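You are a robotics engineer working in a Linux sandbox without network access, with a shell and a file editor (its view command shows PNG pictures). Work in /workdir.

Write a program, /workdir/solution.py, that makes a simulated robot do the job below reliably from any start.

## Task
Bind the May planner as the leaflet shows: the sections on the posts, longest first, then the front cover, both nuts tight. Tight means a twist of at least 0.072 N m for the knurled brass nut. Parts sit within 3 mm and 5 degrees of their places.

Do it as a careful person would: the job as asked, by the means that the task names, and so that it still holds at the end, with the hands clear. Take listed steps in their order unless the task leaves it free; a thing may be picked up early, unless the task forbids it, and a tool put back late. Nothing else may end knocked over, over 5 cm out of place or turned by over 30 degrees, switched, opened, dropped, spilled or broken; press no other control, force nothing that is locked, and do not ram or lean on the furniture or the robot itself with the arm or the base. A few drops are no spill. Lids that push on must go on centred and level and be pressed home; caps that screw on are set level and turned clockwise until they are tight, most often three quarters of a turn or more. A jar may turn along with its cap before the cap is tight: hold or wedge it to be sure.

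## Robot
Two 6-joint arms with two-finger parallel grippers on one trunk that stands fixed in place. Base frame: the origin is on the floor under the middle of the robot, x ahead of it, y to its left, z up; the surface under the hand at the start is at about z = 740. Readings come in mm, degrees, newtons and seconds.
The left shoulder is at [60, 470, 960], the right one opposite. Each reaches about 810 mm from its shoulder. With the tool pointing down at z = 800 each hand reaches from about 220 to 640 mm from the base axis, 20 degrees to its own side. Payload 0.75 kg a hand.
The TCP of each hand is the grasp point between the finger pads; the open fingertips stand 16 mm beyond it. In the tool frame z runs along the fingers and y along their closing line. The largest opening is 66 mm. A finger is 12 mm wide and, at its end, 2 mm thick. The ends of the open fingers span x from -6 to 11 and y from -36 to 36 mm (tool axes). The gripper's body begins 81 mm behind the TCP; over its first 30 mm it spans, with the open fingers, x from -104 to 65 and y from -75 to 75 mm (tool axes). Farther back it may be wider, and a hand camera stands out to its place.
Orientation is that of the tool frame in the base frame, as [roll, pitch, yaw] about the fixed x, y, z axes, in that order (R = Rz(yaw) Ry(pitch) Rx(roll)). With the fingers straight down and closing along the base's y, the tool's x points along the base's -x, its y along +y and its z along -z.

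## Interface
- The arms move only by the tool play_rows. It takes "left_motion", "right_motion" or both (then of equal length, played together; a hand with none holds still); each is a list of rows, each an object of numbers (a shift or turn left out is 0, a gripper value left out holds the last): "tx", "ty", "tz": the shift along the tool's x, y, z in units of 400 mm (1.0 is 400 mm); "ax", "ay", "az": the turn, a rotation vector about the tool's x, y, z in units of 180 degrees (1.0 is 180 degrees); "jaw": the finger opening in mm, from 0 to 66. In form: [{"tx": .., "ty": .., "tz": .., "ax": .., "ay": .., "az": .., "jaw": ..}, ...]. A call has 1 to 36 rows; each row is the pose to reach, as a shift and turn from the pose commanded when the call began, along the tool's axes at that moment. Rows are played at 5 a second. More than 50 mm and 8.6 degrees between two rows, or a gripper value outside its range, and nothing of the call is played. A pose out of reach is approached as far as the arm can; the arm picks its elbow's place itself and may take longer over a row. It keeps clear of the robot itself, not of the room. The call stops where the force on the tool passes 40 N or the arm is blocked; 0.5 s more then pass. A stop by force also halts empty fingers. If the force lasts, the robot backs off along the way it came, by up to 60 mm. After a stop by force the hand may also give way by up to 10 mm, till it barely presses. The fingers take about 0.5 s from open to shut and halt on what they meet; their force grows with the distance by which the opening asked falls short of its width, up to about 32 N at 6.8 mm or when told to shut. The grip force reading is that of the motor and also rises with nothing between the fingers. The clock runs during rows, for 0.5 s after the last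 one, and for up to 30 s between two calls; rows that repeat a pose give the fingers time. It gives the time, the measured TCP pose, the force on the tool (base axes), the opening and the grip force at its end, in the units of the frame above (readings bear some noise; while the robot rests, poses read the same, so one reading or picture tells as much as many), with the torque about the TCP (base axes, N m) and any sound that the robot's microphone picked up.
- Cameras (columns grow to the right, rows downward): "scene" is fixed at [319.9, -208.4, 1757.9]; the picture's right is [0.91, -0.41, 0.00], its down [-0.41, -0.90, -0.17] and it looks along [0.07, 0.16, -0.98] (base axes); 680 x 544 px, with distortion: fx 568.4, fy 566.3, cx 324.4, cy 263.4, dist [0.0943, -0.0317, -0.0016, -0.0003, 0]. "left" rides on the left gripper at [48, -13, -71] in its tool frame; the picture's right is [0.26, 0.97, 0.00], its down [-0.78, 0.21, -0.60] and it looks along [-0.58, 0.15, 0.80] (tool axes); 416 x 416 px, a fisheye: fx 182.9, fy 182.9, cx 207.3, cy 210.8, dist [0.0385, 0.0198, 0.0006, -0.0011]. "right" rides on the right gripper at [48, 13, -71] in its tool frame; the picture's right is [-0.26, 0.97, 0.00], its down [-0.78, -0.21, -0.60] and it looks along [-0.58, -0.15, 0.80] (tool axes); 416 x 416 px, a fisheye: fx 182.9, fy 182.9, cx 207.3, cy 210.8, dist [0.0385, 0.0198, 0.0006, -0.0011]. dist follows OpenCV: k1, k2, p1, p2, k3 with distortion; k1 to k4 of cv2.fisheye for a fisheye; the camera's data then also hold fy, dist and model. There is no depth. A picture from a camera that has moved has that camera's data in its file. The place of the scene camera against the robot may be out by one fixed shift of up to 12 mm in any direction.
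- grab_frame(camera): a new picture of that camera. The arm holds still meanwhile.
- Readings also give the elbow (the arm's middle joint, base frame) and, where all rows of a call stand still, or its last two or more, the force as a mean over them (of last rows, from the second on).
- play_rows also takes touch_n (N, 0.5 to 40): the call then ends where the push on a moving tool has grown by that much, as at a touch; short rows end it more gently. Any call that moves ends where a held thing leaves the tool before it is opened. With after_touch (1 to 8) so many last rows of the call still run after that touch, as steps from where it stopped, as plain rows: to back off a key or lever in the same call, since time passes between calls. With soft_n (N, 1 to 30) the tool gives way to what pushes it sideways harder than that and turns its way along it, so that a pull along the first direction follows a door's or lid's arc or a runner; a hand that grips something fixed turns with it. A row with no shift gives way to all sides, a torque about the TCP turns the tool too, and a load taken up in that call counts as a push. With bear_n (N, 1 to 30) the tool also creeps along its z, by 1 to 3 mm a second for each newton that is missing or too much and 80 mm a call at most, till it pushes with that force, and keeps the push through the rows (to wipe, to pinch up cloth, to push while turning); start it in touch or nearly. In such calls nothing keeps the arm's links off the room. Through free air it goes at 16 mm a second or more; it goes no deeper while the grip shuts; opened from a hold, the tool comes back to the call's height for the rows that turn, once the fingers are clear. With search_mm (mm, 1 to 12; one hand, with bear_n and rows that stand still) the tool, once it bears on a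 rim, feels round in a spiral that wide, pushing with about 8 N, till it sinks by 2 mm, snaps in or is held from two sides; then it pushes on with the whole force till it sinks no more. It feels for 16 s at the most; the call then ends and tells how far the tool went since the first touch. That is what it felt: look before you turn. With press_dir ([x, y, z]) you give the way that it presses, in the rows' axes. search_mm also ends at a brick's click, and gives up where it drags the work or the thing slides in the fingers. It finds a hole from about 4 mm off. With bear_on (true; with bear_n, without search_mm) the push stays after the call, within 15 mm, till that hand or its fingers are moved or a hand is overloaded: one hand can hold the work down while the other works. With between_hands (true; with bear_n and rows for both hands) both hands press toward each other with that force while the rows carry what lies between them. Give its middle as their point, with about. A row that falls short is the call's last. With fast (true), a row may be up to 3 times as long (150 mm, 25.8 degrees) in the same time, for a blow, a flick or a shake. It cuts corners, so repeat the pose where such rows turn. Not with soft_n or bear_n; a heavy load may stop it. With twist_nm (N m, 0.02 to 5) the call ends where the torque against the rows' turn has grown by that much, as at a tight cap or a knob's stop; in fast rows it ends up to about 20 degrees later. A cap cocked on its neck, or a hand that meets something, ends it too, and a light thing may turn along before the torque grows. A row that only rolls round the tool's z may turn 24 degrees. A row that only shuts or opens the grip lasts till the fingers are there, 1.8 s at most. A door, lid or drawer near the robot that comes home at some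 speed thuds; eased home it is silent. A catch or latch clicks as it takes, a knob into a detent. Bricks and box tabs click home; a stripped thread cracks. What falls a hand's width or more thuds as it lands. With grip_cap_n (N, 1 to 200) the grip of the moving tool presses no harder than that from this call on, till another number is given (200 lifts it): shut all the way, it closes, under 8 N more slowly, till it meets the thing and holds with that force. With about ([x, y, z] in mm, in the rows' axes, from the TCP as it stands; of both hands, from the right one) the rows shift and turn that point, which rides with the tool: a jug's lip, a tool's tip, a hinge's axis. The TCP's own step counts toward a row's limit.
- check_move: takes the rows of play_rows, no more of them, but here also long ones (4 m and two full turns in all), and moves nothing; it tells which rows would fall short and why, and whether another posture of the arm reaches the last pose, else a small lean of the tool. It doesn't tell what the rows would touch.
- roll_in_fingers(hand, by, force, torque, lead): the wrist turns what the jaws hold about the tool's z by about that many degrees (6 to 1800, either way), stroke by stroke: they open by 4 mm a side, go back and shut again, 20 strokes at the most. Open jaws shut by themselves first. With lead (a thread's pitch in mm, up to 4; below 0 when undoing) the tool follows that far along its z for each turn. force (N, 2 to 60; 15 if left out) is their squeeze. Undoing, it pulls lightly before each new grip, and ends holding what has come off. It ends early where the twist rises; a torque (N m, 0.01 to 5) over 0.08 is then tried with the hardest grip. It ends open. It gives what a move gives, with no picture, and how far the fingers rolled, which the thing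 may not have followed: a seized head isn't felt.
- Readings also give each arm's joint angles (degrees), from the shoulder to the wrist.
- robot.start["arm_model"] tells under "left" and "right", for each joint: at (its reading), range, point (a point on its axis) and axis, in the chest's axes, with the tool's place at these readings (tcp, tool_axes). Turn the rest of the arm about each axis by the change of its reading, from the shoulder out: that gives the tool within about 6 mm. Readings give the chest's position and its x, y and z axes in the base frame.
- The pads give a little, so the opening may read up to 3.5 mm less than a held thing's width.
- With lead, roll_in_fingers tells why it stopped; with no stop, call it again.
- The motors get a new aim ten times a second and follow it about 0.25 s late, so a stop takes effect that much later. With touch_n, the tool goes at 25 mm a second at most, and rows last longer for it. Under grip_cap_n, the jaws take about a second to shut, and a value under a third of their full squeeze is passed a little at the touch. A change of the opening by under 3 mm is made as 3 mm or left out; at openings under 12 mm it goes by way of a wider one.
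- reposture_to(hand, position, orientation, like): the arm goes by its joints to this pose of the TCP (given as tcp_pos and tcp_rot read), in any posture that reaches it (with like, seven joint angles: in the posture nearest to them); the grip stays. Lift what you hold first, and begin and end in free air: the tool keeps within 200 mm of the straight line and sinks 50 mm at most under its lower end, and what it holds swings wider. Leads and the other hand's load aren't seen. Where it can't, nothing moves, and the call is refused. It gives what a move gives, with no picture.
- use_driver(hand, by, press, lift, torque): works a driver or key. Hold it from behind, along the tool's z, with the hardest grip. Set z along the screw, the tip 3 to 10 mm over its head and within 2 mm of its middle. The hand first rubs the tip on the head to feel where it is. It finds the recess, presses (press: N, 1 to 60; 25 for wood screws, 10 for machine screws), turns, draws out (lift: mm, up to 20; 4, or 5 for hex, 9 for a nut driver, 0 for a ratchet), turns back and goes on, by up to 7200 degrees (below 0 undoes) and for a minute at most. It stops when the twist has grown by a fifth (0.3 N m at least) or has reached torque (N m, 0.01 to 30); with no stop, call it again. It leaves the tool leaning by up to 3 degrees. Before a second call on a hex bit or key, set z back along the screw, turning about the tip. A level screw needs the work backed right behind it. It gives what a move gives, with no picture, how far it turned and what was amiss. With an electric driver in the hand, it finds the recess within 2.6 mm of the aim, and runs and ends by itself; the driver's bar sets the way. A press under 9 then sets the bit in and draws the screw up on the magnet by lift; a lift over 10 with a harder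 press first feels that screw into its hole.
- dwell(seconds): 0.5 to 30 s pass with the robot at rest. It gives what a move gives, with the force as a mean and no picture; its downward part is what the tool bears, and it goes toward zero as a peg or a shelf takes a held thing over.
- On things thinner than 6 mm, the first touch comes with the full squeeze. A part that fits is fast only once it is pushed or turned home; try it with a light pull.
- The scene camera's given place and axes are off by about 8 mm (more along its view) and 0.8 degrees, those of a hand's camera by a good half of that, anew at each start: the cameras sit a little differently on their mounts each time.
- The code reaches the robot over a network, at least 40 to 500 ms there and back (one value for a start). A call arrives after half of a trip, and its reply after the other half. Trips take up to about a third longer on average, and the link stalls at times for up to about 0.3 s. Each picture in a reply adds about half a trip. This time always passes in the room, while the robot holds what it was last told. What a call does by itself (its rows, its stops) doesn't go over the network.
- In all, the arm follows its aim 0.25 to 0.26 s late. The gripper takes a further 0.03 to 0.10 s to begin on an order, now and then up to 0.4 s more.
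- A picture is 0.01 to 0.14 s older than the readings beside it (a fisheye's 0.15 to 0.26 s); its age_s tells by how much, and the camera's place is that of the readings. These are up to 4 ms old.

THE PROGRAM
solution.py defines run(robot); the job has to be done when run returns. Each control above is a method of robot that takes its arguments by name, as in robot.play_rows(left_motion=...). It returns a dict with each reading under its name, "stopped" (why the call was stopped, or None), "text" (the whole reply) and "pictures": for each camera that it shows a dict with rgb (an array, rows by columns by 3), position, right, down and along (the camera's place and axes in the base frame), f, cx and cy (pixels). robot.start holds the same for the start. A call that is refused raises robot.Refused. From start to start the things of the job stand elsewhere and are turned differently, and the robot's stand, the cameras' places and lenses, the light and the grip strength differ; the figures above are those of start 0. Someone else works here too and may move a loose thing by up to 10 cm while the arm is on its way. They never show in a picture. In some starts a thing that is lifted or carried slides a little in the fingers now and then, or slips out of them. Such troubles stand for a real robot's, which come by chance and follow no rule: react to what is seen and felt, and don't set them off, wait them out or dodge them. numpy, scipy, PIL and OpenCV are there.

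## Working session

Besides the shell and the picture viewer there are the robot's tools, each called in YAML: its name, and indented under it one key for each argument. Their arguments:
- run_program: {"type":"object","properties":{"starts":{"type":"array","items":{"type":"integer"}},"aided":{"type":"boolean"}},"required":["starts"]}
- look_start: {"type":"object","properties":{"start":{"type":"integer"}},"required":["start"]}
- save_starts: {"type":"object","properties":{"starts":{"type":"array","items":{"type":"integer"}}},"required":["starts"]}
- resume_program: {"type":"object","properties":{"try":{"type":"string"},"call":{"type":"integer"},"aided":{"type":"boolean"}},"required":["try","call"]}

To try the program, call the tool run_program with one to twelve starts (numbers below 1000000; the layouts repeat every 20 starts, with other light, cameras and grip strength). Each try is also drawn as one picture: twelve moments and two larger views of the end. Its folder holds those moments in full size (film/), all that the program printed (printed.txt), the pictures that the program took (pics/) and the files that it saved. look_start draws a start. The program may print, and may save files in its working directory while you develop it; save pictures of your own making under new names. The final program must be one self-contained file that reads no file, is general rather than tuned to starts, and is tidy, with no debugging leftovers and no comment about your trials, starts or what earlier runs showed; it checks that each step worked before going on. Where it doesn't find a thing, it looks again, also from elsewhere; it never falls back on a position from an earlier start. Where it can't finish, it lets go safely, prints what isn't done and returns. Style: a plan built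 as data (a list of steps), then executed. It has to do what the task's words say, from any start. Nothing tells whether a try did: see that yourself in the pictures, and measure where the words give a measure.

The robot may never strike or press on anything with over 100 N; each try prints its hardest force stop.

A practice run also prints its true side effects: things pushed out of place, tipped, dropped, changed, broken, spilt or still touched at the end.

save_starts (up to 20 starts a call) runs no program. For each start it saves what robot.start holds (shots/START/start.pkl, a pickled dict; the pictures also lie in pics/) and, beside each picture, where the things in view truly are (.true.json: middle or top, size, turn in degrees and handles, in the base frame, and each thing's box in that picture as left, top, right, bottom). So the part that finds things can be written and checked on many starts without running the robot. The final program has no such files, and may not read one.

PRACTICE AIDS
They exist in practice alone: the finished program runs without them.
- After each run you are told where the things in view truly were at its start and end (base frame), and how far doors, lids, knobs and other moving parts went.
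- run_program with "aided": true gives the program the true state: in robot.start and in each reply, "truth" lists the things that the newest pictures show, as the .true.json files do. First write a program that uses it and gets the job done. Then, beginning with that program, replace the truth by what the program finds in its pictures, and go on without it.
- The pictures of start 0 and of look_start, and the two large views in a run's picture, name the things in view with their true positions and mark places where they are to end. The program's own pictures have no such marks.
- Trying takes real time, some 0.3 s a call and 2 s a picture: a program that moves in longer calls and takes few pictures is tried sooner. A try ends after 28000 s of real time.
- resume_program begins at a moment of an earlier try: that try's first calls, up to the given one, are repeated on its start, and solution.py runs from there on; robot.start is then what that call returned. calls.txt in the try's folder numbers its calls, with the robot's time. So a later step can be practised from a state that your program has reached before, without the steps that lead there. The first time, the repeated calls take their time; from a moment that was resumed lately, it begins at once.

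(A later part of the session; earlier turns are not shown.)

View /tmp/m.png

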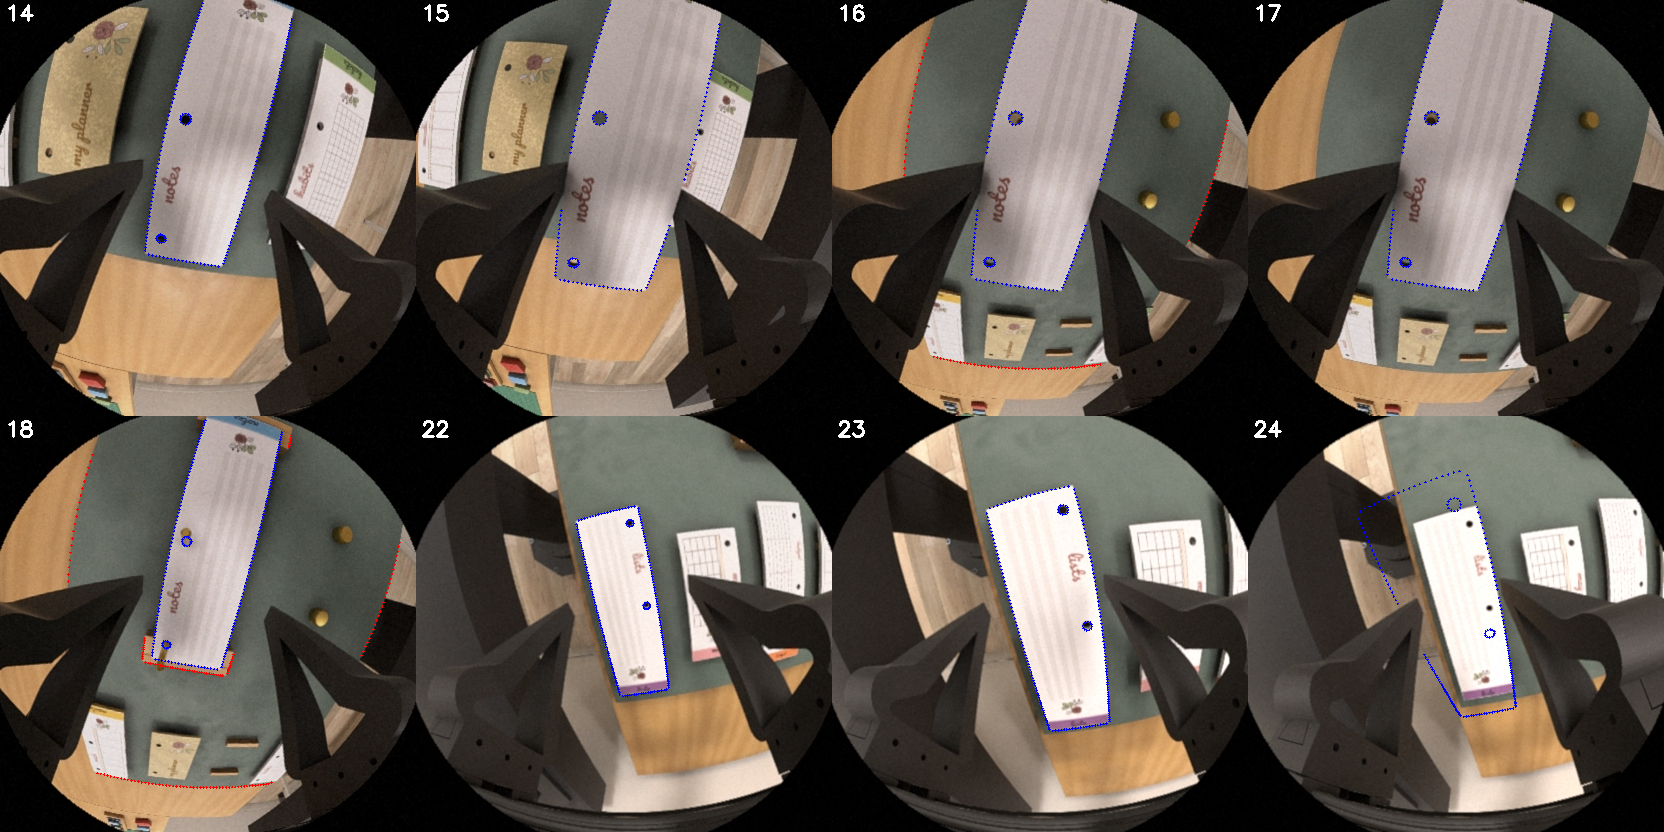

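```bash
cd /workdir; wc -l src/*.py; cat src/00_head.py src/10_geom.py src/20_view.py
```

```text
   52 src/00_head.py
   73 src/10_geom.py
  243 src/20_view.py
  149 src/30_arm.py
  143 src/40_board.py
   91 src/50_parts.py
  268 src/60_job.py
   15 src/90_run.py
 1034 total
import cv2
import numpy as np
from scipy.spatial import ConvexHull
from scipy.spatial.transform import Rotation

# The robot
JOINTS = [0, 1, 3, 4, 5, 6]
FRICTION = np.radians([0.25, 0.6, 0.3, 0.15, 0.1, 0.2])
SAG = np.radians([0, 0.9, 0.5, 0, 0.1, 0])
MOST_SAG = np.radians(3)
WRIST = 200
MOST_ROWS, ROW_TURN = 36, 6.0
FREE_PACE, CARRY_PACE, NEAR_PACE, FINE_PACE = 28.0, 18.0, 5.0, 1.5
OPEN, TOUCH = 66, 4
LENS_CIRCLE = 0.505
EDGE_NOISE = 0.35
FINGER_TIP = (3.4, 0, 16.3)
FINGER_OUTLINE = (  # from, to (y outward from the pad), the share that is used, the free side
    ((8.21, -0.04, 16.25), (-1.45, -0.04, 16.25), (0.25, 0.75), (0, 0, 1)),
    ((-1.45, -0.04, 16.25), (-25.91, 6.78, -50.76), (0.05, 0.9), (-1, 0, 0)),
    ((8.21, 2.09, 16.25), (16.99, 21.16, -27.48), (0.06, 0.75), (1, 1, 0)))
FINGER_SOLIDS = (
    [(8.2, 0, 16.3), (-1.5, 0, 16.3), (8.2, 2.1, 16.3), (-1.5, 2.1, 16.3), (18, 5.5, -35), (18, 24, -35),
     (-27, 6.5, -53), (-27, 26, -53), (18, 7, -75), (18, 27, -75), (-20, 7, -75), (-20, 27, -75)],
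    [(18, 6, -33), (18, 27, -33), (24, 6, -38), (24, 27, -38), (26, 6, -46), (26, 27, -46),
     (24, 6, -53), (24, 27, -53), (18, 6, -58), (18, 27, -58)])
PALM_SOLID = [(x, y, z) for x in (-104, 15) for y in (-75, 75) for z in (-70, -100)]

# The binding board, in its own frame: the origin is the middle of its top
TABLE_HEIGHT = 740
BOARD_SIZE = (330, 740, 9)
CRADLE_X, CRADLE_HALF_WIDTH, CRADLE_ENDS, CRADLE_TOP = 50, 35.8, (84, 108.3), 15
BACK_BOARD_LENGTH = 200
POST_TOP = 53

# The planner's parts; a leaf's frame lies on its top, in the middle of its punched end
LEAF_WIDTH = 55
HOLES, HOLE_RADIUS = ((18, -14), (18, -88)), 3
LEAF_REST = 9
NUT_RADIUS, NUT_HEIGHT = 8, 12
COVER = "front cover"
LEAVES = (  # name, length, thickness
    ("blue section", 196, 4), ("purple section", 184, 4), ("orange section", 172, 4),
    ("yellow section", 160, 4), ("green section", 148, 4), ("red section", 136, 4),
    ("pink section", 124, 4), (COVER, 112, 3))

# How the job is done
LEAF_STATION, NUT_STATION = (395, -40), (395, 75)
SURVEY = (375, 175, 25)  # distance from the middle, height, lean
SLIDE_LEAN, SLIDE_SQUEEZE = 22, 30
LEAF_LEAN, LEAF_GRIP, LEAF_FORCE, TIP_BELOW = 18, 60, 15, 1.5
CARRY_HEIGHT = 75


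# ---------------------------------------------------------------- geometry

X, Y, Z = np.eye(3)


def unit(v):
    return v / np.maximum(np.linalg.norm(v, axis=-1, keepdims=True), 1e-12)


def pose(shift=(0, 0, 0), turn=(0, 0, 0)):
    """A 4 x 4 pose from a shift and a rotation vector in degrees."""
    T = np.eye(4)
    T[:3, :3] = Rotation.from_rotvec(np.asarray(turn, float), degrees=True).as_matrix()
    T[:3, 3] = shift
    return T


def frame(origin, x, y, z):
    """The pose nearest to the given origin and axes."""
    u, _, vt = np.linalg.svd(np.column_stack([x, y, z]))
    T = pose(origin)
    T[:3, :3] = u @ vt
    return T


def inv(T):
    I = np.eye(4)
    I[:3, :3] = T[:3, :3].T
    I[:3, 3] = -T[:3, :3].T @ T[:3, 3]
    return I


def apply(T, points):
    return np.asarray(points, float) @ T[:3, :3].T + T[:3, 3]


def turn_of(T):
    return Rotation.from_matrix(T[:3, :3]).as_rotvec(degrees=True)


def six(T):
    """Shift and rotation vector of a pose as one vector."""
    return np.r_[T[:3, 3], turn_of(T)]


def between(A, B, share):
    T = A @ pose(turn=share * turn_of(inv(A) @ B))
    T[:3, 3] = A[:3, 3] + share * (B[:3, 3] - A[:3, 3])
    return T


def heading(T):
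    return np.degrees(np.arctan2(T[1, 0] - T[0, 1], T[0, 0] + T[1, 1]))


def tilt(T):
    return np.degrees(np.arccos(np.clip(abs(T[2, 2]), 0, 1)))


def wrap(angle, period=360.0):
    return (angle + period / 2) % period - period / 2


def spread(*sigmas):
    """A covariance from standard deviations."""
    return np.diag(np.square(np.array(sigmas, float)))


def lattice(*spans):
    """All shifts on a grid; each span is (half width, step) along one axis."""
    return np.stack(np.meshgrid(*[np.arange(-half, half + 0.01, step) for half, step in spans]), -1).reshape(-1, 3)


# ---------------------------------------------------------------- pictures

class Edges:
    """Sample points on a body's outline.

    Each has its place, the way along the edge, the way toward the brighter side and the
    height of the wall that drops from it (0 where only the outline can be seen). Where warm
    is set, brighter means more like wood or brass, which shadows don't mimic.
    """

    def __init__(self, point=(), along=(), bright=(), wall=(), warm=False):
        self.point, self.along, self.bright = (np.reshape(a, (-1, 3)) for a in (point, along, bright))
        self.wall, self.warm = np.asarray(wall, float), warm

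    @staticmethod
    def line(a, b, bright, wall=0.0, step=3.0):
        a, b = np.asarray(a, float), np.asarray(b, float)
        n = max(2, int(np.linalg.norm(b - a) / step))
        point = a + ((np.arange(n) + 0.5) / n)[:, None] * (b - a)
        return Edges(point, np.tile(unit(b - a), (n, 1)), np.tile(bright, (n, 1)), np.full(n, wall))

    @staticmethod
    def rectangle(x0, x1, y0, y1, z=0.0, wall=0.0, step=3.0, sign=1):
        m = 1.5
        return (Edges.line((x0, y0 + m, z), (x0, y1 - m, z), sign * X, wall, step)
                + Edges.line((x1, y0 + m, z), (x1, y1 - m, z), -sign * X, wall, step)
                + Edges.line((x0 + m, y0, z), (x1 - m, y0, z), sign * Y, wall, step)
                + Edges.line((x0 + m, y1, z), (x1 - m, y1, z), -sign * Y, wall, step))

    @staticmethod
    def circle(centre, radius, sign, wall=0.0, count=12):
        angle = (np.arange(count) + 0.5) * 2 * np.pi / count
        out = np.column_stack([np.cos(angle), np.sin(angle), 0 * angle])
        return Edges(centre + radius * out, np.cross(Z, out), -sign * out, np.full(count, wall))

    def __add__(self, other):
        return Edges(*(np.concatenate([getattr(self, k), getattr(other, k)])
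                       for k in ("point", "along", "bright", "wall")), self.warm)

    def __getitem__(self, pick):
        return Edges(self.point[pick], self.along[pick], self.bright[pick], self.wall[pick], self.warm)

    def __len__(self):
        return len(self.wall)

    def moved(self, T):
        R = T[:3, :3].T
        return Edges(apply(T, self.point), self.along @ R, self.bright @ R, self.wall, self.warm)


class Box:
    """A solid that hides what lies behind it."""

    def __init__(self, low, high, T=None):
        self.low, self.high = np.asarray(low, float), np.asarray(high, float)
        self.T = np.eye(4) if T is None else T

    def moved(self, T):
        return Box(self.low, self.high, T @ self.T)

    def hides(self, eye, points, margin):
        I = inv(self.T)
        eye = apply(I, eye)
        ray = apply(I, points) - eye
        ray[abs(ray) < 1e-9] = 1e-9
        grow = np.array([margin, margin, 0])
        a, b = (self.low - grow - eye) / ray, (self.high + grow - eye) / ray
        enter, leave = np.minimum(a, b).max(-1), np.maximum(a, b).min(-1)
        return (enter < leave) & (leave > 0) & ((1 - enter) * np.linalg.norm(ray, axis=-1) > 0.5)


class Fit:
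    """A body's pose in the camera's frame, with the evidence for it."""

    def __init__(self, T, cov, used, seen, rms):
        self.T, self.cov, self.used, self.seen, self.rms = T, cov, used, seen, rms
        self.share = used / max(seen, 1)
        self.sigma = np.sqrt(np.diag(cov))


class View:
    """One picture of a hand's fisheye camera."""

    def __init__(self, picture):
        self.rgb = np.asarray(picture["rgb"], np.float32)
        self.focal = np.array([picture["f"], picture["fy"]], float)
        self.centre = np.array([picture["cx"], picture["cy"]], float)
        self.dist = np.asarray(picture["dist"], float)
        self.read = frame(picture["position"], picture["right"], picture["down"], picture["along"])
        smooth = cv2.GaussianBlur(self.rgb, (0, 0), 0.6)
        self.value, self.warmth = smooth.max(2), smooth[..., 0] - 0.9 * smooth[..., 2] + 40
        height, width = self.value.shape
        v, u = np.mgrid[:height, :width]
        self.lens = ((np.hypot(u - self.centre[0], v - self.centre[1]) < LENS_CIRCLE * width)
                     & (np.minimum(u, width - 1 - u) > 2) & (np.minimum(v, height - 1 - v) > 2))
        self.free = self.lens.copy()

    def bend(self, theta):
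        k, t2 = self.dist, theta * theta
        return theta * (1 + t2 * (k[0] + t2 * (k[1] + t2 * (k[2] + t2 * k[3]))))

    def pixels(self, points):
        r = np.hypot(points[..., 0], points[..., 1])
        scale = self.bend(np.minimum(np.arctan2(r, points[..., 2]), 2.0)) / np.maximum(r, 1e-9)
        return self.centre + self.focal * points[..., :2] * scale[..., None]

    def rays(self, uv):
        m = (np.asarray(uv, float) - self.centre) / self.focal
        r = np.maximum(np.linalg.norm(m, axis=-1), 1e-9)
        table = np.linspace(0, 2, 800)
        theta = np.interp(r, self.bend(table), table)
        return np.concatenate([m * (np.sin(theta) / r)[..., None], np.cos(theta)[..., None]], -1)

    @staticmethod
    def sample(image, uv):
        grid = np.asarray(uv, np.float32).reshape(-1, 2)
        count = len(grid)
        grid = np.concatenate([grid, np.zeros((256 - count % 256, 2), np.float32)]).reshape(-1, 256, 2)
        if image.dtype == bool:
            out = cv2.remap(image.astype(np.uint8), grid, None, cv2.INTER_NEAREST) > 0
        else:
            out = cv2.remap(image, grid, None, cv2.INTER_CUBIC)
        return out.reshape((-1,) + image.shape[2:])[:count].reshape(np.shape(uv)[:-1] + image.shape[2:])

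    def visible(self, points, solids=(), margin=1.5):
        """Which points (camera frame) are in the picture and hidden by no finger or solid."""
        seen = self.sample(self.free, self.pixels(points))
        for solid in solids:
            seen &= ~solid.hides(np.zeros(3), points, margin)
        return seen

    def top_down(self, T, low, high, z, step=1.0):
        """The picture laid on the plane z of a body; rows run along its x, columns along its y."""
        x, y = np.meshgrid(np.arange(low[0], high[0], step), np.arange(low[1], high[1], step), indexing="ij")
        points = np.stack([x, y, np.full_like(x, z)], -1)
        uv = self.pixels(apply(T, points))
        return points, np.maximum(self.sample(self.rgb, uv), 0), self.sample(self.free, uv)

    def across(self, edges):
        """The samples' pixels and the direction from there to the brighter side."""
        uv = self.pixels(edges.point)
        normal = unit(self.pixels(edges.point + 0.1 * edges.along) - uv)[:, ::-1] * [-1, 1]
        return uv, normal * np.sign(((self.pixels(edges.point + 0.1 * edges.bright) - uv) * normal).sum(1))[:, None]

    def find_edges(self, edges, reach):
        """For each sample (camera frame), the nearest strong edge across it in the picture."""
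        uv, normal = self.across(edges)
        tangent = normal[:, ::-1] * [-1, 1]
        offset = np.arange(-reach - 1.5, reach + 1.6, 0.25)
        grid = uv[:, None] + offset[None, :, None] * normal[:, None]
        image = self.warmth if edges.warm else self.value
        profile = sum(self.sample(image, grid + s * tangent[:, None]) for s in (-1, 0, 1)) / 3
        rise = profile[:, 8:] - profile[:, :-8]
        level = (profile[:, 8:] + profile[:, :-8]) / 2
        offset = offset[4:-4]
        peak = (rise[:, 1:-1] >= rise[:, :-2]) & (rise[:, 1:-1] > rise[:, 2:])
        peak &= rise[:, 1:-1] > 9 + 0.07 * level[:, 1:-1]
        if reach > 4:
            peak &= self.sample(self.free, grid[:, 5:-5])
        score = peak * np.sqrt(abs(rise[:, 1:-1])) * np.exp(-0.5 * (offset[1:-1] / reach) ** 2)
        k, i = np.arange(len(uv)), score.argmax(1) + 1
        before, top, after = rise[k, i - 1], rise[k, i], rise[k, i + 1]
        shift = offset[i] + 0.125 * (before - after) / np.minimum(before - 2 * top + after, -1e-6)
        return uv + np.clip(shift, -reach, reach)[:, None] * normal, normal, score.max(1) > 0

    def fit(self, T, edges, doubt, reaches=(8, 5, 3, 2), solids=(), pivot=(0, 0, 0)):
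        """Lay a body's edges on the picture.

        T is the guess of its pose in the camera's frame and doubt the covariance of that guess
        (mm, degrees; along the body's axes, about the pivot).
        """
        T = T @ pose(pivot)
        edges = edges.moved(pose(-np.asarray(pivot, float)))
        prior = np.linalg.inv(doubt)
        x, cov, used, seen, rms = np.zeros(6), doubt, 0, 0, np.inf
        for reach in reaches:
            now = T @ pose(x[:3], x[3:])
            shown = edges[self.visible(apply(now, edges.point), solids)]
            if len(shown) < 6:
                used = 0
                break
            eye = inv(now)[:3, 3]
            wall = shown.wall * (((eye - shown.point) * shown.bright).sum(1) < 0)
            shown.point = shown.point - 0.5 * wall[:, None] * Z
            found, normal, hit = self.find_edges(shown.moved(now), reach)

            def miss(v, points=shown.point):
                return ((self.pixels(apply(T @ pose(v[:3], v[3:]), points)) - found) * normal).sum(1)

            blur = np.hypot(EDGE_NOISE, 1.5 * (miss(x, shown.point + 0.5 * wall[:, None] * Z) - miss(x)))
            for _ in range(4):
                r = miss(x)
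                J = np.column_stack([(miss(x + 0.01 * e) - r) / 0.01 for e in np.eye(6)])
                width = np.hypot(blur, 0.12 * reach if reach > 2 else 0)
                w = hit / width ** 2 / (1 + (r / (1.5 * width)) ** 2) ** (1 if reach > 3 else 2)
                H = J.T @ (J * w[:, None]) + prior
                x = x - np.linalg.solve(H, J.T @ (w * r) + prior @ x)
            r, sharp = miss(x), blur < 1.0
            good = hit & sharp & (abs(r) < 2.5 * blur)
            cov, used, seen = np.linalg.inv(H), int(good.sum()), int(sharp.sum())
            rms = float(np.sqrt(np.mean(r[good] ** 2))) if used else np.inf
        return Fit(T @ pose(x[:3], x[3:]) @ pose(-np.asarray(pivot, float)), cov, used, seen, rms)

    def fit_wide(self, T, edges, doubt, solids=(), pivot=(0, 0, 0), tries=60):
        """Like fit, for a rough guess: first the best of many poses around it is picked."""
        random = np.random.default_rng(0)
        pivot = np.asarray(pivot, float)
        thin = edges[::max(1, len(edges) // 250)]
        ranked = []
        for v in np.vstack([np.zeros(6), 0.8 * random.multivariate_normal(np.zeros(6), doubt, tries)]):
            guess = T @ pose(pivot) @ pose(v[:3], v[3:]) @ pose(-pivot)
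            shown = thin.moved(guess)
            shown = shown[self.visible(shown.point, solids)]
            if len(shown) > 6:
                ranked.append((self.find_edges(shown, 5)[2].sum() - 0.3 * len(shown), guess))
        ranked.sort(key=lambda entry: -entry[0])
        fits = [self.fit(guess, edges, doubt, (14, 9, 6, 4, 3, 2, 2), solids, pivot)
                for guess in [T] + [guess for _, guess in ranked[:4]]]
        return max(fits, key=lambda f: f.used * f.share)

    def best_shift(self, T, edges, shifts):
        """T, moved by that one of the shifts (body axes) at which the edges show most contrast."""
        uv = self.pixels(apply(T, edges.point + shifts[:, None]))
        across = 2 * self.across(edges.moved(T))[1]
        image = self.warmth if edges.warm else self.value
        bright, dark = self.sample(image, uv + across), self.sample(image, uv - across)
        contrast = np.clip((bright - dark) / (bright + dark + 20), -0.2, 0.4)
        return T @ pose(shifts[(contrast * self.sample(self.free, uv)).sum(1).argmax()])

    def mask_hand(self, tool, jaw):
        """Mark what the fingers and the gripper's body hide; tool is its pose in the camera's frame."""
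        hidden = np.zeros(self.value.shape, np.uint8)
        solids = [np.array(part) * (1, side, 1) + (0, side * jaw / 2, 0)
                  for side in (-1, 1) for part in FINGER_SOLIDS] + [np.array(PALM_SOLID)]
        share = np.linspace(0, 1, 12)[:, None]
        for corners in solids:
            for face in ConvexHull(corners).simplices:
                a, b, c = corners[face]
                rim = np.vstack([a + share * (b - a), b + share * (c - b), c + share * (a - c)])
                cv2.fillPoly(hidden, [np.round(self.pixels(apply(tool, rim))).astype(np.int32)], 1)
        self.free = self.lens & (cv2.dilate(hidden, np.ones((3, 3)), iterations=3) == 0)
```

```bash
cd /workdir; cat src/30_arm.py src/40_board.py
```

```text
# ---------------------------------------------------------------- arms

class Chain:
    """An arm's kinematics, in the frame of its readings."""

    def __init__(self, start, side):
        model = start["arm_model"][side]
        chest = frame(start["chest position"], *start["chest axes"])
        self.rest = np.radians(model["at"])[JOINTS]
        self.limits = np.radians(model["range"])[JOINTS]
        self.points = apply(chest, model["point"])[JOINTS]
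        self.axes = unit(np.array(model["axis"])[JOINTS] @ chest[:3, :3].T)
        self.tool = chest @ frame(model["tcp"], *model["tool_axes"])
        self.shoulder = self.points[1]

    def forward(self, q):
        """The tool's pose at these joint angles, and the Jacobian there."""
        turns = Rotation.from_rotvec(self.axes * (q - self.rest)[:, None]).as_matrix()
        T, axes, points = np.eye(4), [], []
        for axis, point, turn in zip(self.axes, self.points, turns):
            axes.append(T[:3, :3] @ axis)
            points.append(apply(T, point))
            link = np.eye(4)
            link[:3, :3], link[:3, 3] = turn, point - turn @ point
            T = T @ link
        T = T @ self.tool
        return T, np.vstack([np.cross(axes, T[:3, 3] - np.array(points)).T, np.array(axes).T])

    def solve(self, goal, q):
        """The joint angles nearest to q that reach the goal, or come closest to it."""
        weight = np.array([1, 1, 1, 200, 200, 200])
        for _ in range(40):
            T, J = self.forward(q)
            miss = np.r_[goal[:3, 3] - T[:3, 3], np.radians(turn_of(goal @ inv(T)))] * weight
            J = J * weight[:, None]
            step = np.linalg.solve(J.T @ J + 25 * np.eye(6), J.T @ miss)
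            q = np.clip(q + step * min(1, 0.3 / max(abs(step).max(), 1e-9)), *self.limits.T)
            if abs(step).max() < 2e-5:
                break
        return q


class Arm:
    """One arm with its camera.

    The joints are soft and stick, so each aim leads the wanted pose by the sag that was last
    seen and by the friction in the direction of travel. The readings are off from the truth
    in a smooth way, so each picture of the board leaves an anchor that ties them to it.
    """

    def __init__(self, robot, side):
        self.robot, self.side = robot, side
        self.sign = 1 if side == "left" else -1
        self.chain = Chain(robot.start, side)
        self.note(robot.start)
        self.aim = self.goal = self.read
        self.sag, self.slack = -SAG, np.zeros(6)
        self.given_mount = inv(self.read) @ View(robot.start["pictures"][side]).read
        self.mount = self.given_mount
        self.anchor, self.anchors = None, []

    def note(self, reply):
        self.read = pose(reply[self.side + "_tcp_pos"])
        self.read[:3, :3] = Rotation.from_euler("xyz", reply[self.side + "_tcp_rot"], degrees=True).as_matrix()
        self.q = self.chain.solve(self.read, np.radians(reply[self.side + "_joint angles"])[JOINTS])
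        self.jaw = reply[self.side + "_gripper_width"]
        self.force = np.array(reply[self.side + "_force"])

    def aims(self, path):
        """The poses to command so that the readings follow the path."""
        q, aims = self.chain.solve(self.goal, self.q), []
        for T in path:
            ahead = self.chain.solve(T, q)
            self.slack = np.clip(self.slack + 6 * (ahead - q), -FRICTION, FRICTION)
            aims.append(self.chain.forward(ahead + self.sag + self.slack)[0])
            q = ahead
        self.goal = path[-1]
        return aims

    def learn_sag(self):
        lead = self.chain.solve(self.aim, self.q) - self.q - self.slack
        self.sag, self.goal = np.clip(lead, -MOST_SAG, MOST_SAG), self.read

    def lose_aim(self):
        """After a call that moved the aim by itself, take it to be where the arm rests."""
        self.slack = np.zeros(6)
        self.aim, self.goal = self.chain.forward(self.q + self.sag)[0], self.read

    def jump(self, goal):
        """Go through free air by the joints; this also makes the aim known again."""
        q = self.chain.solve(goal, self.q)
        like = np.insert(np.degrees(q), 2, 0.0)
        aim = self.chain.forward(q - SAG)[0]
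        self.note(self.robot.reposture_to(
            hand=self.side, position=aim[:3, 3].tolist(), like=like.tolist(),
            orientation=Rotation.from_matrix(aim[:3, :3]).as_euler("xyz", degrees=True).tolist()))
        self.aim, self.goal, self.sag, self.slack = aim, self.read, -SAG, np.zeros(6)

    def picture(self):
        view = View(self.robot.grab_frame(camera=self.side)["pictures"][self.side])
        view.mask_hand(inv(self.mount), self.jaw)
        return view

    def plane(self, T):
        """The turn of the arm's own vertical plane when the tool is at T."""
        out = apply(T, -WRIST * Z) - self.chain.shoulder
        return pose(turn=np.degrees(np.arctan2(out[1], out[0])) * Z)[:3, :3]


def drive(routes, pace=FREE_PACE, jaw=None, hold=1, free=True, **options):
    """Take arms together through waypoints (poses as read); pace is in mm a row.

    Returns why the robot stopped on the way, or None.
    """
    paths = {arm: [] for arm in routes}
    corners = {arm: [arm.goal] + list(route) for arm, route in routes.items()}
    for k in range(len(next(iter(routes.values())))):
        legs = np.array([six(inv(c[k]) @ c[k + 1]) for c in corners.values()])
        count = int(np.ceil(max(np.linalg.norm(legs[:, :3], axis=1).max() / pace,
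                                np.linalg.norm(legs[:, 3:], axis=1).max() / ROW_TURN, 1)))
        for arm, c in corners.items():
            paths[arm] += [between(c[k], c[k + 1], (i + 1) / count) for i in range(count)]
    aims = {arm: arm.aims(path + path[-1:] * hold) for arm, path in paths.items()}
    robot = next(iter(routes)).robot
    for first in range(0, len(next(iter(aims.values()))), MOST_ROWS):
        rows = {}
        for arm in routes:
            part = aims[arm][first:first + MOST_ROWS]
            rows[arm.side + "_motion"] = [row(inv(arm.aim) @ T, jaw) for T in part]
            arm.aim = part[-1]
        reply = robot.play_rows(**rows, **options)
        for arm in routes:
            arm.note(reply)
        if reply["stopped"]:
            for arm in routes:
                arm.lose_aim()
            return reply["stopped"]
    if free:
        for arm in routes:
            arm.learn_sag()
    return None


def row(step, jaw):
    values = np.r_[step[:3, 3] / 400, turn_of(step) / 180]
    entry = dict(zip(("tx", "ty", "tz", "ax", "ay", "az"), values.tolist()))
    return entry if jaw is None else dict(entry, jaw=float(jaw))


# ---------------------------------------------------------------- the board

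def finger_edges(jaw):
    edges = Edges()
    for side in (-1, 1):
        flip, out = np.array([1, side, 1]), side * jaw / 2 * Y
        for a, b, (start, end), free in FINGER_OUTLINE:
            a, b = a * flip + out, b * flip + out
            edges += Edges.line(a + start * (b - a), a + end * (b - a), unit(free * flip), step=1.5)
    return edges


def board_edges():
    width, length, _ = BOARD_SIZE
    edges = Edges.rectangle(-width / 2, width / 2, -length / 2, length / 2, step=6, sign=-1)
    near, far = CRADLE_ENDS
    for side in (-1, 1):
        x = CRADLE_X + side * LEAF_WIDTH / 2
        edges += Edges.line((x, 3 - near, CRADLE_TOP), (x, near - 3, CRADLE_TOP), -side * X, 3, 4)
        edges += Edges.line((CRADLE_X + 2 - CRADLE_HALF_WIDTH, side * far, CRADLE_TOP),
                            (CRADLE_X - 2 + CRADLE_HALF_WIDTH, side * far, CRADLE_TOP), -side * Y, CRADLE_TOP, 2)
        x = CRADLE_X + side * CRADLE_HALF_WIDTH
        for end in (-1, 1):
            edges += Edges.line((x, end * (near + 2), CRADLE_TOP), (x, end * (far - 2), CRADLE_TOP),
                                -side * X, CRADLE_TOP, 2)
    edges.warm = True
    return edges


def greenness(rgb):
    return (rgb[..., 1] - rgb[..., 0]) / (rgb[..., 1] + rgb[..., 0] + 10)


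def search_board(views, cameras):
    """The rough pose of the board, which is greener than the table round it."""
    step, half = 10, np.array([400, 700])
    inner = (BOARD_SIZE[1] // step | 1, BOARD_SIZE[0] // step | 1)
    best = (0.012 * inner[0] * inner[1], None)
    for yaw in range(-30, 31, 3):
        T, vote = pose((500, 0, TABLE_HEIGHT + BOARD_SIZE[2]), yaw * Z), 0
        for view, camera in zip(views, cameras):
            points, rgb, free = view.top_down(inv(camera) @ T, -half, half, 0, step)
            green, free = greenness(rgb), free & (rgb.max(-1) > 55)
            vote = vote + free * np.clip(green - np.percentile(green[free], (10, 90)).mean(), -0.06, 0.06)
        inside, around = (cv2.boxFilter(vote, -1, (inner[0] + rim, inner[1] + rim), normalize=False,
                                        borderType=cv2.BORDER_CONSTANT) for rim in (0, 10))
        score = 2 * inside - around
        if score.max() > best[0]:
            best = score.max(), T @ pose(points[np.unravel_index(score.argmax(), score.shape)])
    return best[1]


class Anchor:
    """A camera's pose as read, its true pose on the board and the doubt that was left."""

    def __init__(self, arm, read, true, doubt):
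        self.arm, self.camera, self.doubt = arm, true, doubt
        self.read = read @ inv(arm.given_mount)

    @property
    def true(self):
        return self.camera @ inv(self.arm.mount)

    def doubt_at(self, read):
        step = six(inv(self.read) @ read)
        far = np.linalg.norm(step[:3]) + 3 * np.linalg.norm(step[3:])
        return self.doubt + spread(*[0.15 + 0.02 * far] * 3, *[0.06 + 0.008 * far] * 3)


class Board:
    """Where the board lies, and how each arm's readings map onto it."""

    def __init__(self, arms):
        self.arms, self.edges, self.T = arms, board_edges(), np.eye(4)

    def suppose(self, T, views, cameras, doubt):
        """Begin anew from a rough pose of the board and of both cameras (base frame)."""
        self.T = T
        for arm, view, camera in zip(self.arms, views, cameras):
            view.board = inv(camera) @ T
            arm.anchor = Anchor(arm, view.read, inv(view.board), doubt)
            arm.anchors = [arm.anchor]

    def error(self, arm, read):
        """The shift and the turn that lead from a reading to the true pose (base axes)."""
        known, true = arm.anchor.read, self.T @ arm.anchor.true
        swing = arm.plane(read) @ arm.plane(known).T
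        return true[:3, 3] - known[:3, 3], swing @ true[:3, :3] @ known[:3, :3].T @ swing.T

    def true_of(self, arm, read):
        """The tool's pose on the board for a reading."""
        shift, turn = self.error(arm, read)
        return inv(self.T) @ frame(read[:3, 3] + shift, *(turn @ read[:3, :3]).T)

    def read_of(self, arm, true):
        """The reading at which the tool has this pose on the board."""
        read = true = self.T @ true
        for _ in range(3):
            shift, turn = self.error(arm, read)
            read = frame(true[:3, 3] - shift, *(turn.T @ true[:3, :3]).T)
        return read

    def recall(self, arm, read):
        """Go by the anchor that tells most about this reading."""
        arm.anchor = min(arm.anchors, key=lambda anchor: np.trace(anchor.doubt_at(read)[:3, :3]))

    def glance(self, arm):
        """A picture; its attribute board is the board's pose in it, as far as that is known."""
        view = arm.picture()
        read = view.read @ inv(arm.given_mount)
        self.recall(arm, read)
        view.board = inv(self.true_of(arm, read) @ arm.mount)
        return view

    def track(self, arm, view, solids=(), held=()):
        """Find the board in a picture and keep that as an anchor."""
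        tool = (inv(view.board) @ inv(arm.mount))[:3, 3]
        hiding = [solid.moved(view.board) for solid in solids] + [solid.moved(inv(arm.mount)) for solid in held]
        doubt = arm.anchor.doubt_at(view.read @ inv(arm.given_mount))
        for doubt in (doubt, doubt + spread(15, 15, 5, 2, 2, 3)):
            if np.trace(doubt[:3, :3]) > 12:
                fit = view.fit_wide(view.board, self.edges, doubt, hiding, tool)
            else:
                fit = view.fit(view.board, self.edges, doubt, (5, 3, 2), hiding, tool)
            TRACE("track", arm, view, fit, self.edges, hiding)
            if fit.used >= 50 and fit.share > 0.5:
                view.board = fit.T
                arm.anchor = Anchor(arm, view.read, inv(fit.T), fit.cov)
                arm.anchors.append(arm.anchor)
                return True
        return False

    def register(self):
        """Set the board's pose from both arms' anchors, which should lie far apart."""
        read = np.array([arm.anchor.read[:3, 3] for arm in self.arms])
        true = np.array([arm.anchor.true[:3, 3] for arm in self.arms])
        a, b = read[0] - read[1], true[0] - true[1]
        self.T = pose(turn=np.degrees(np.arctan2(a[1], a[0]) - np.arctan2(b[1], b[0])) * Z)
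        self.T[:3, 3] = (read - apply(self.T, true)).mean(0)
        for arm in self.arms:
            arm.anchors = [arm.anchor]
```

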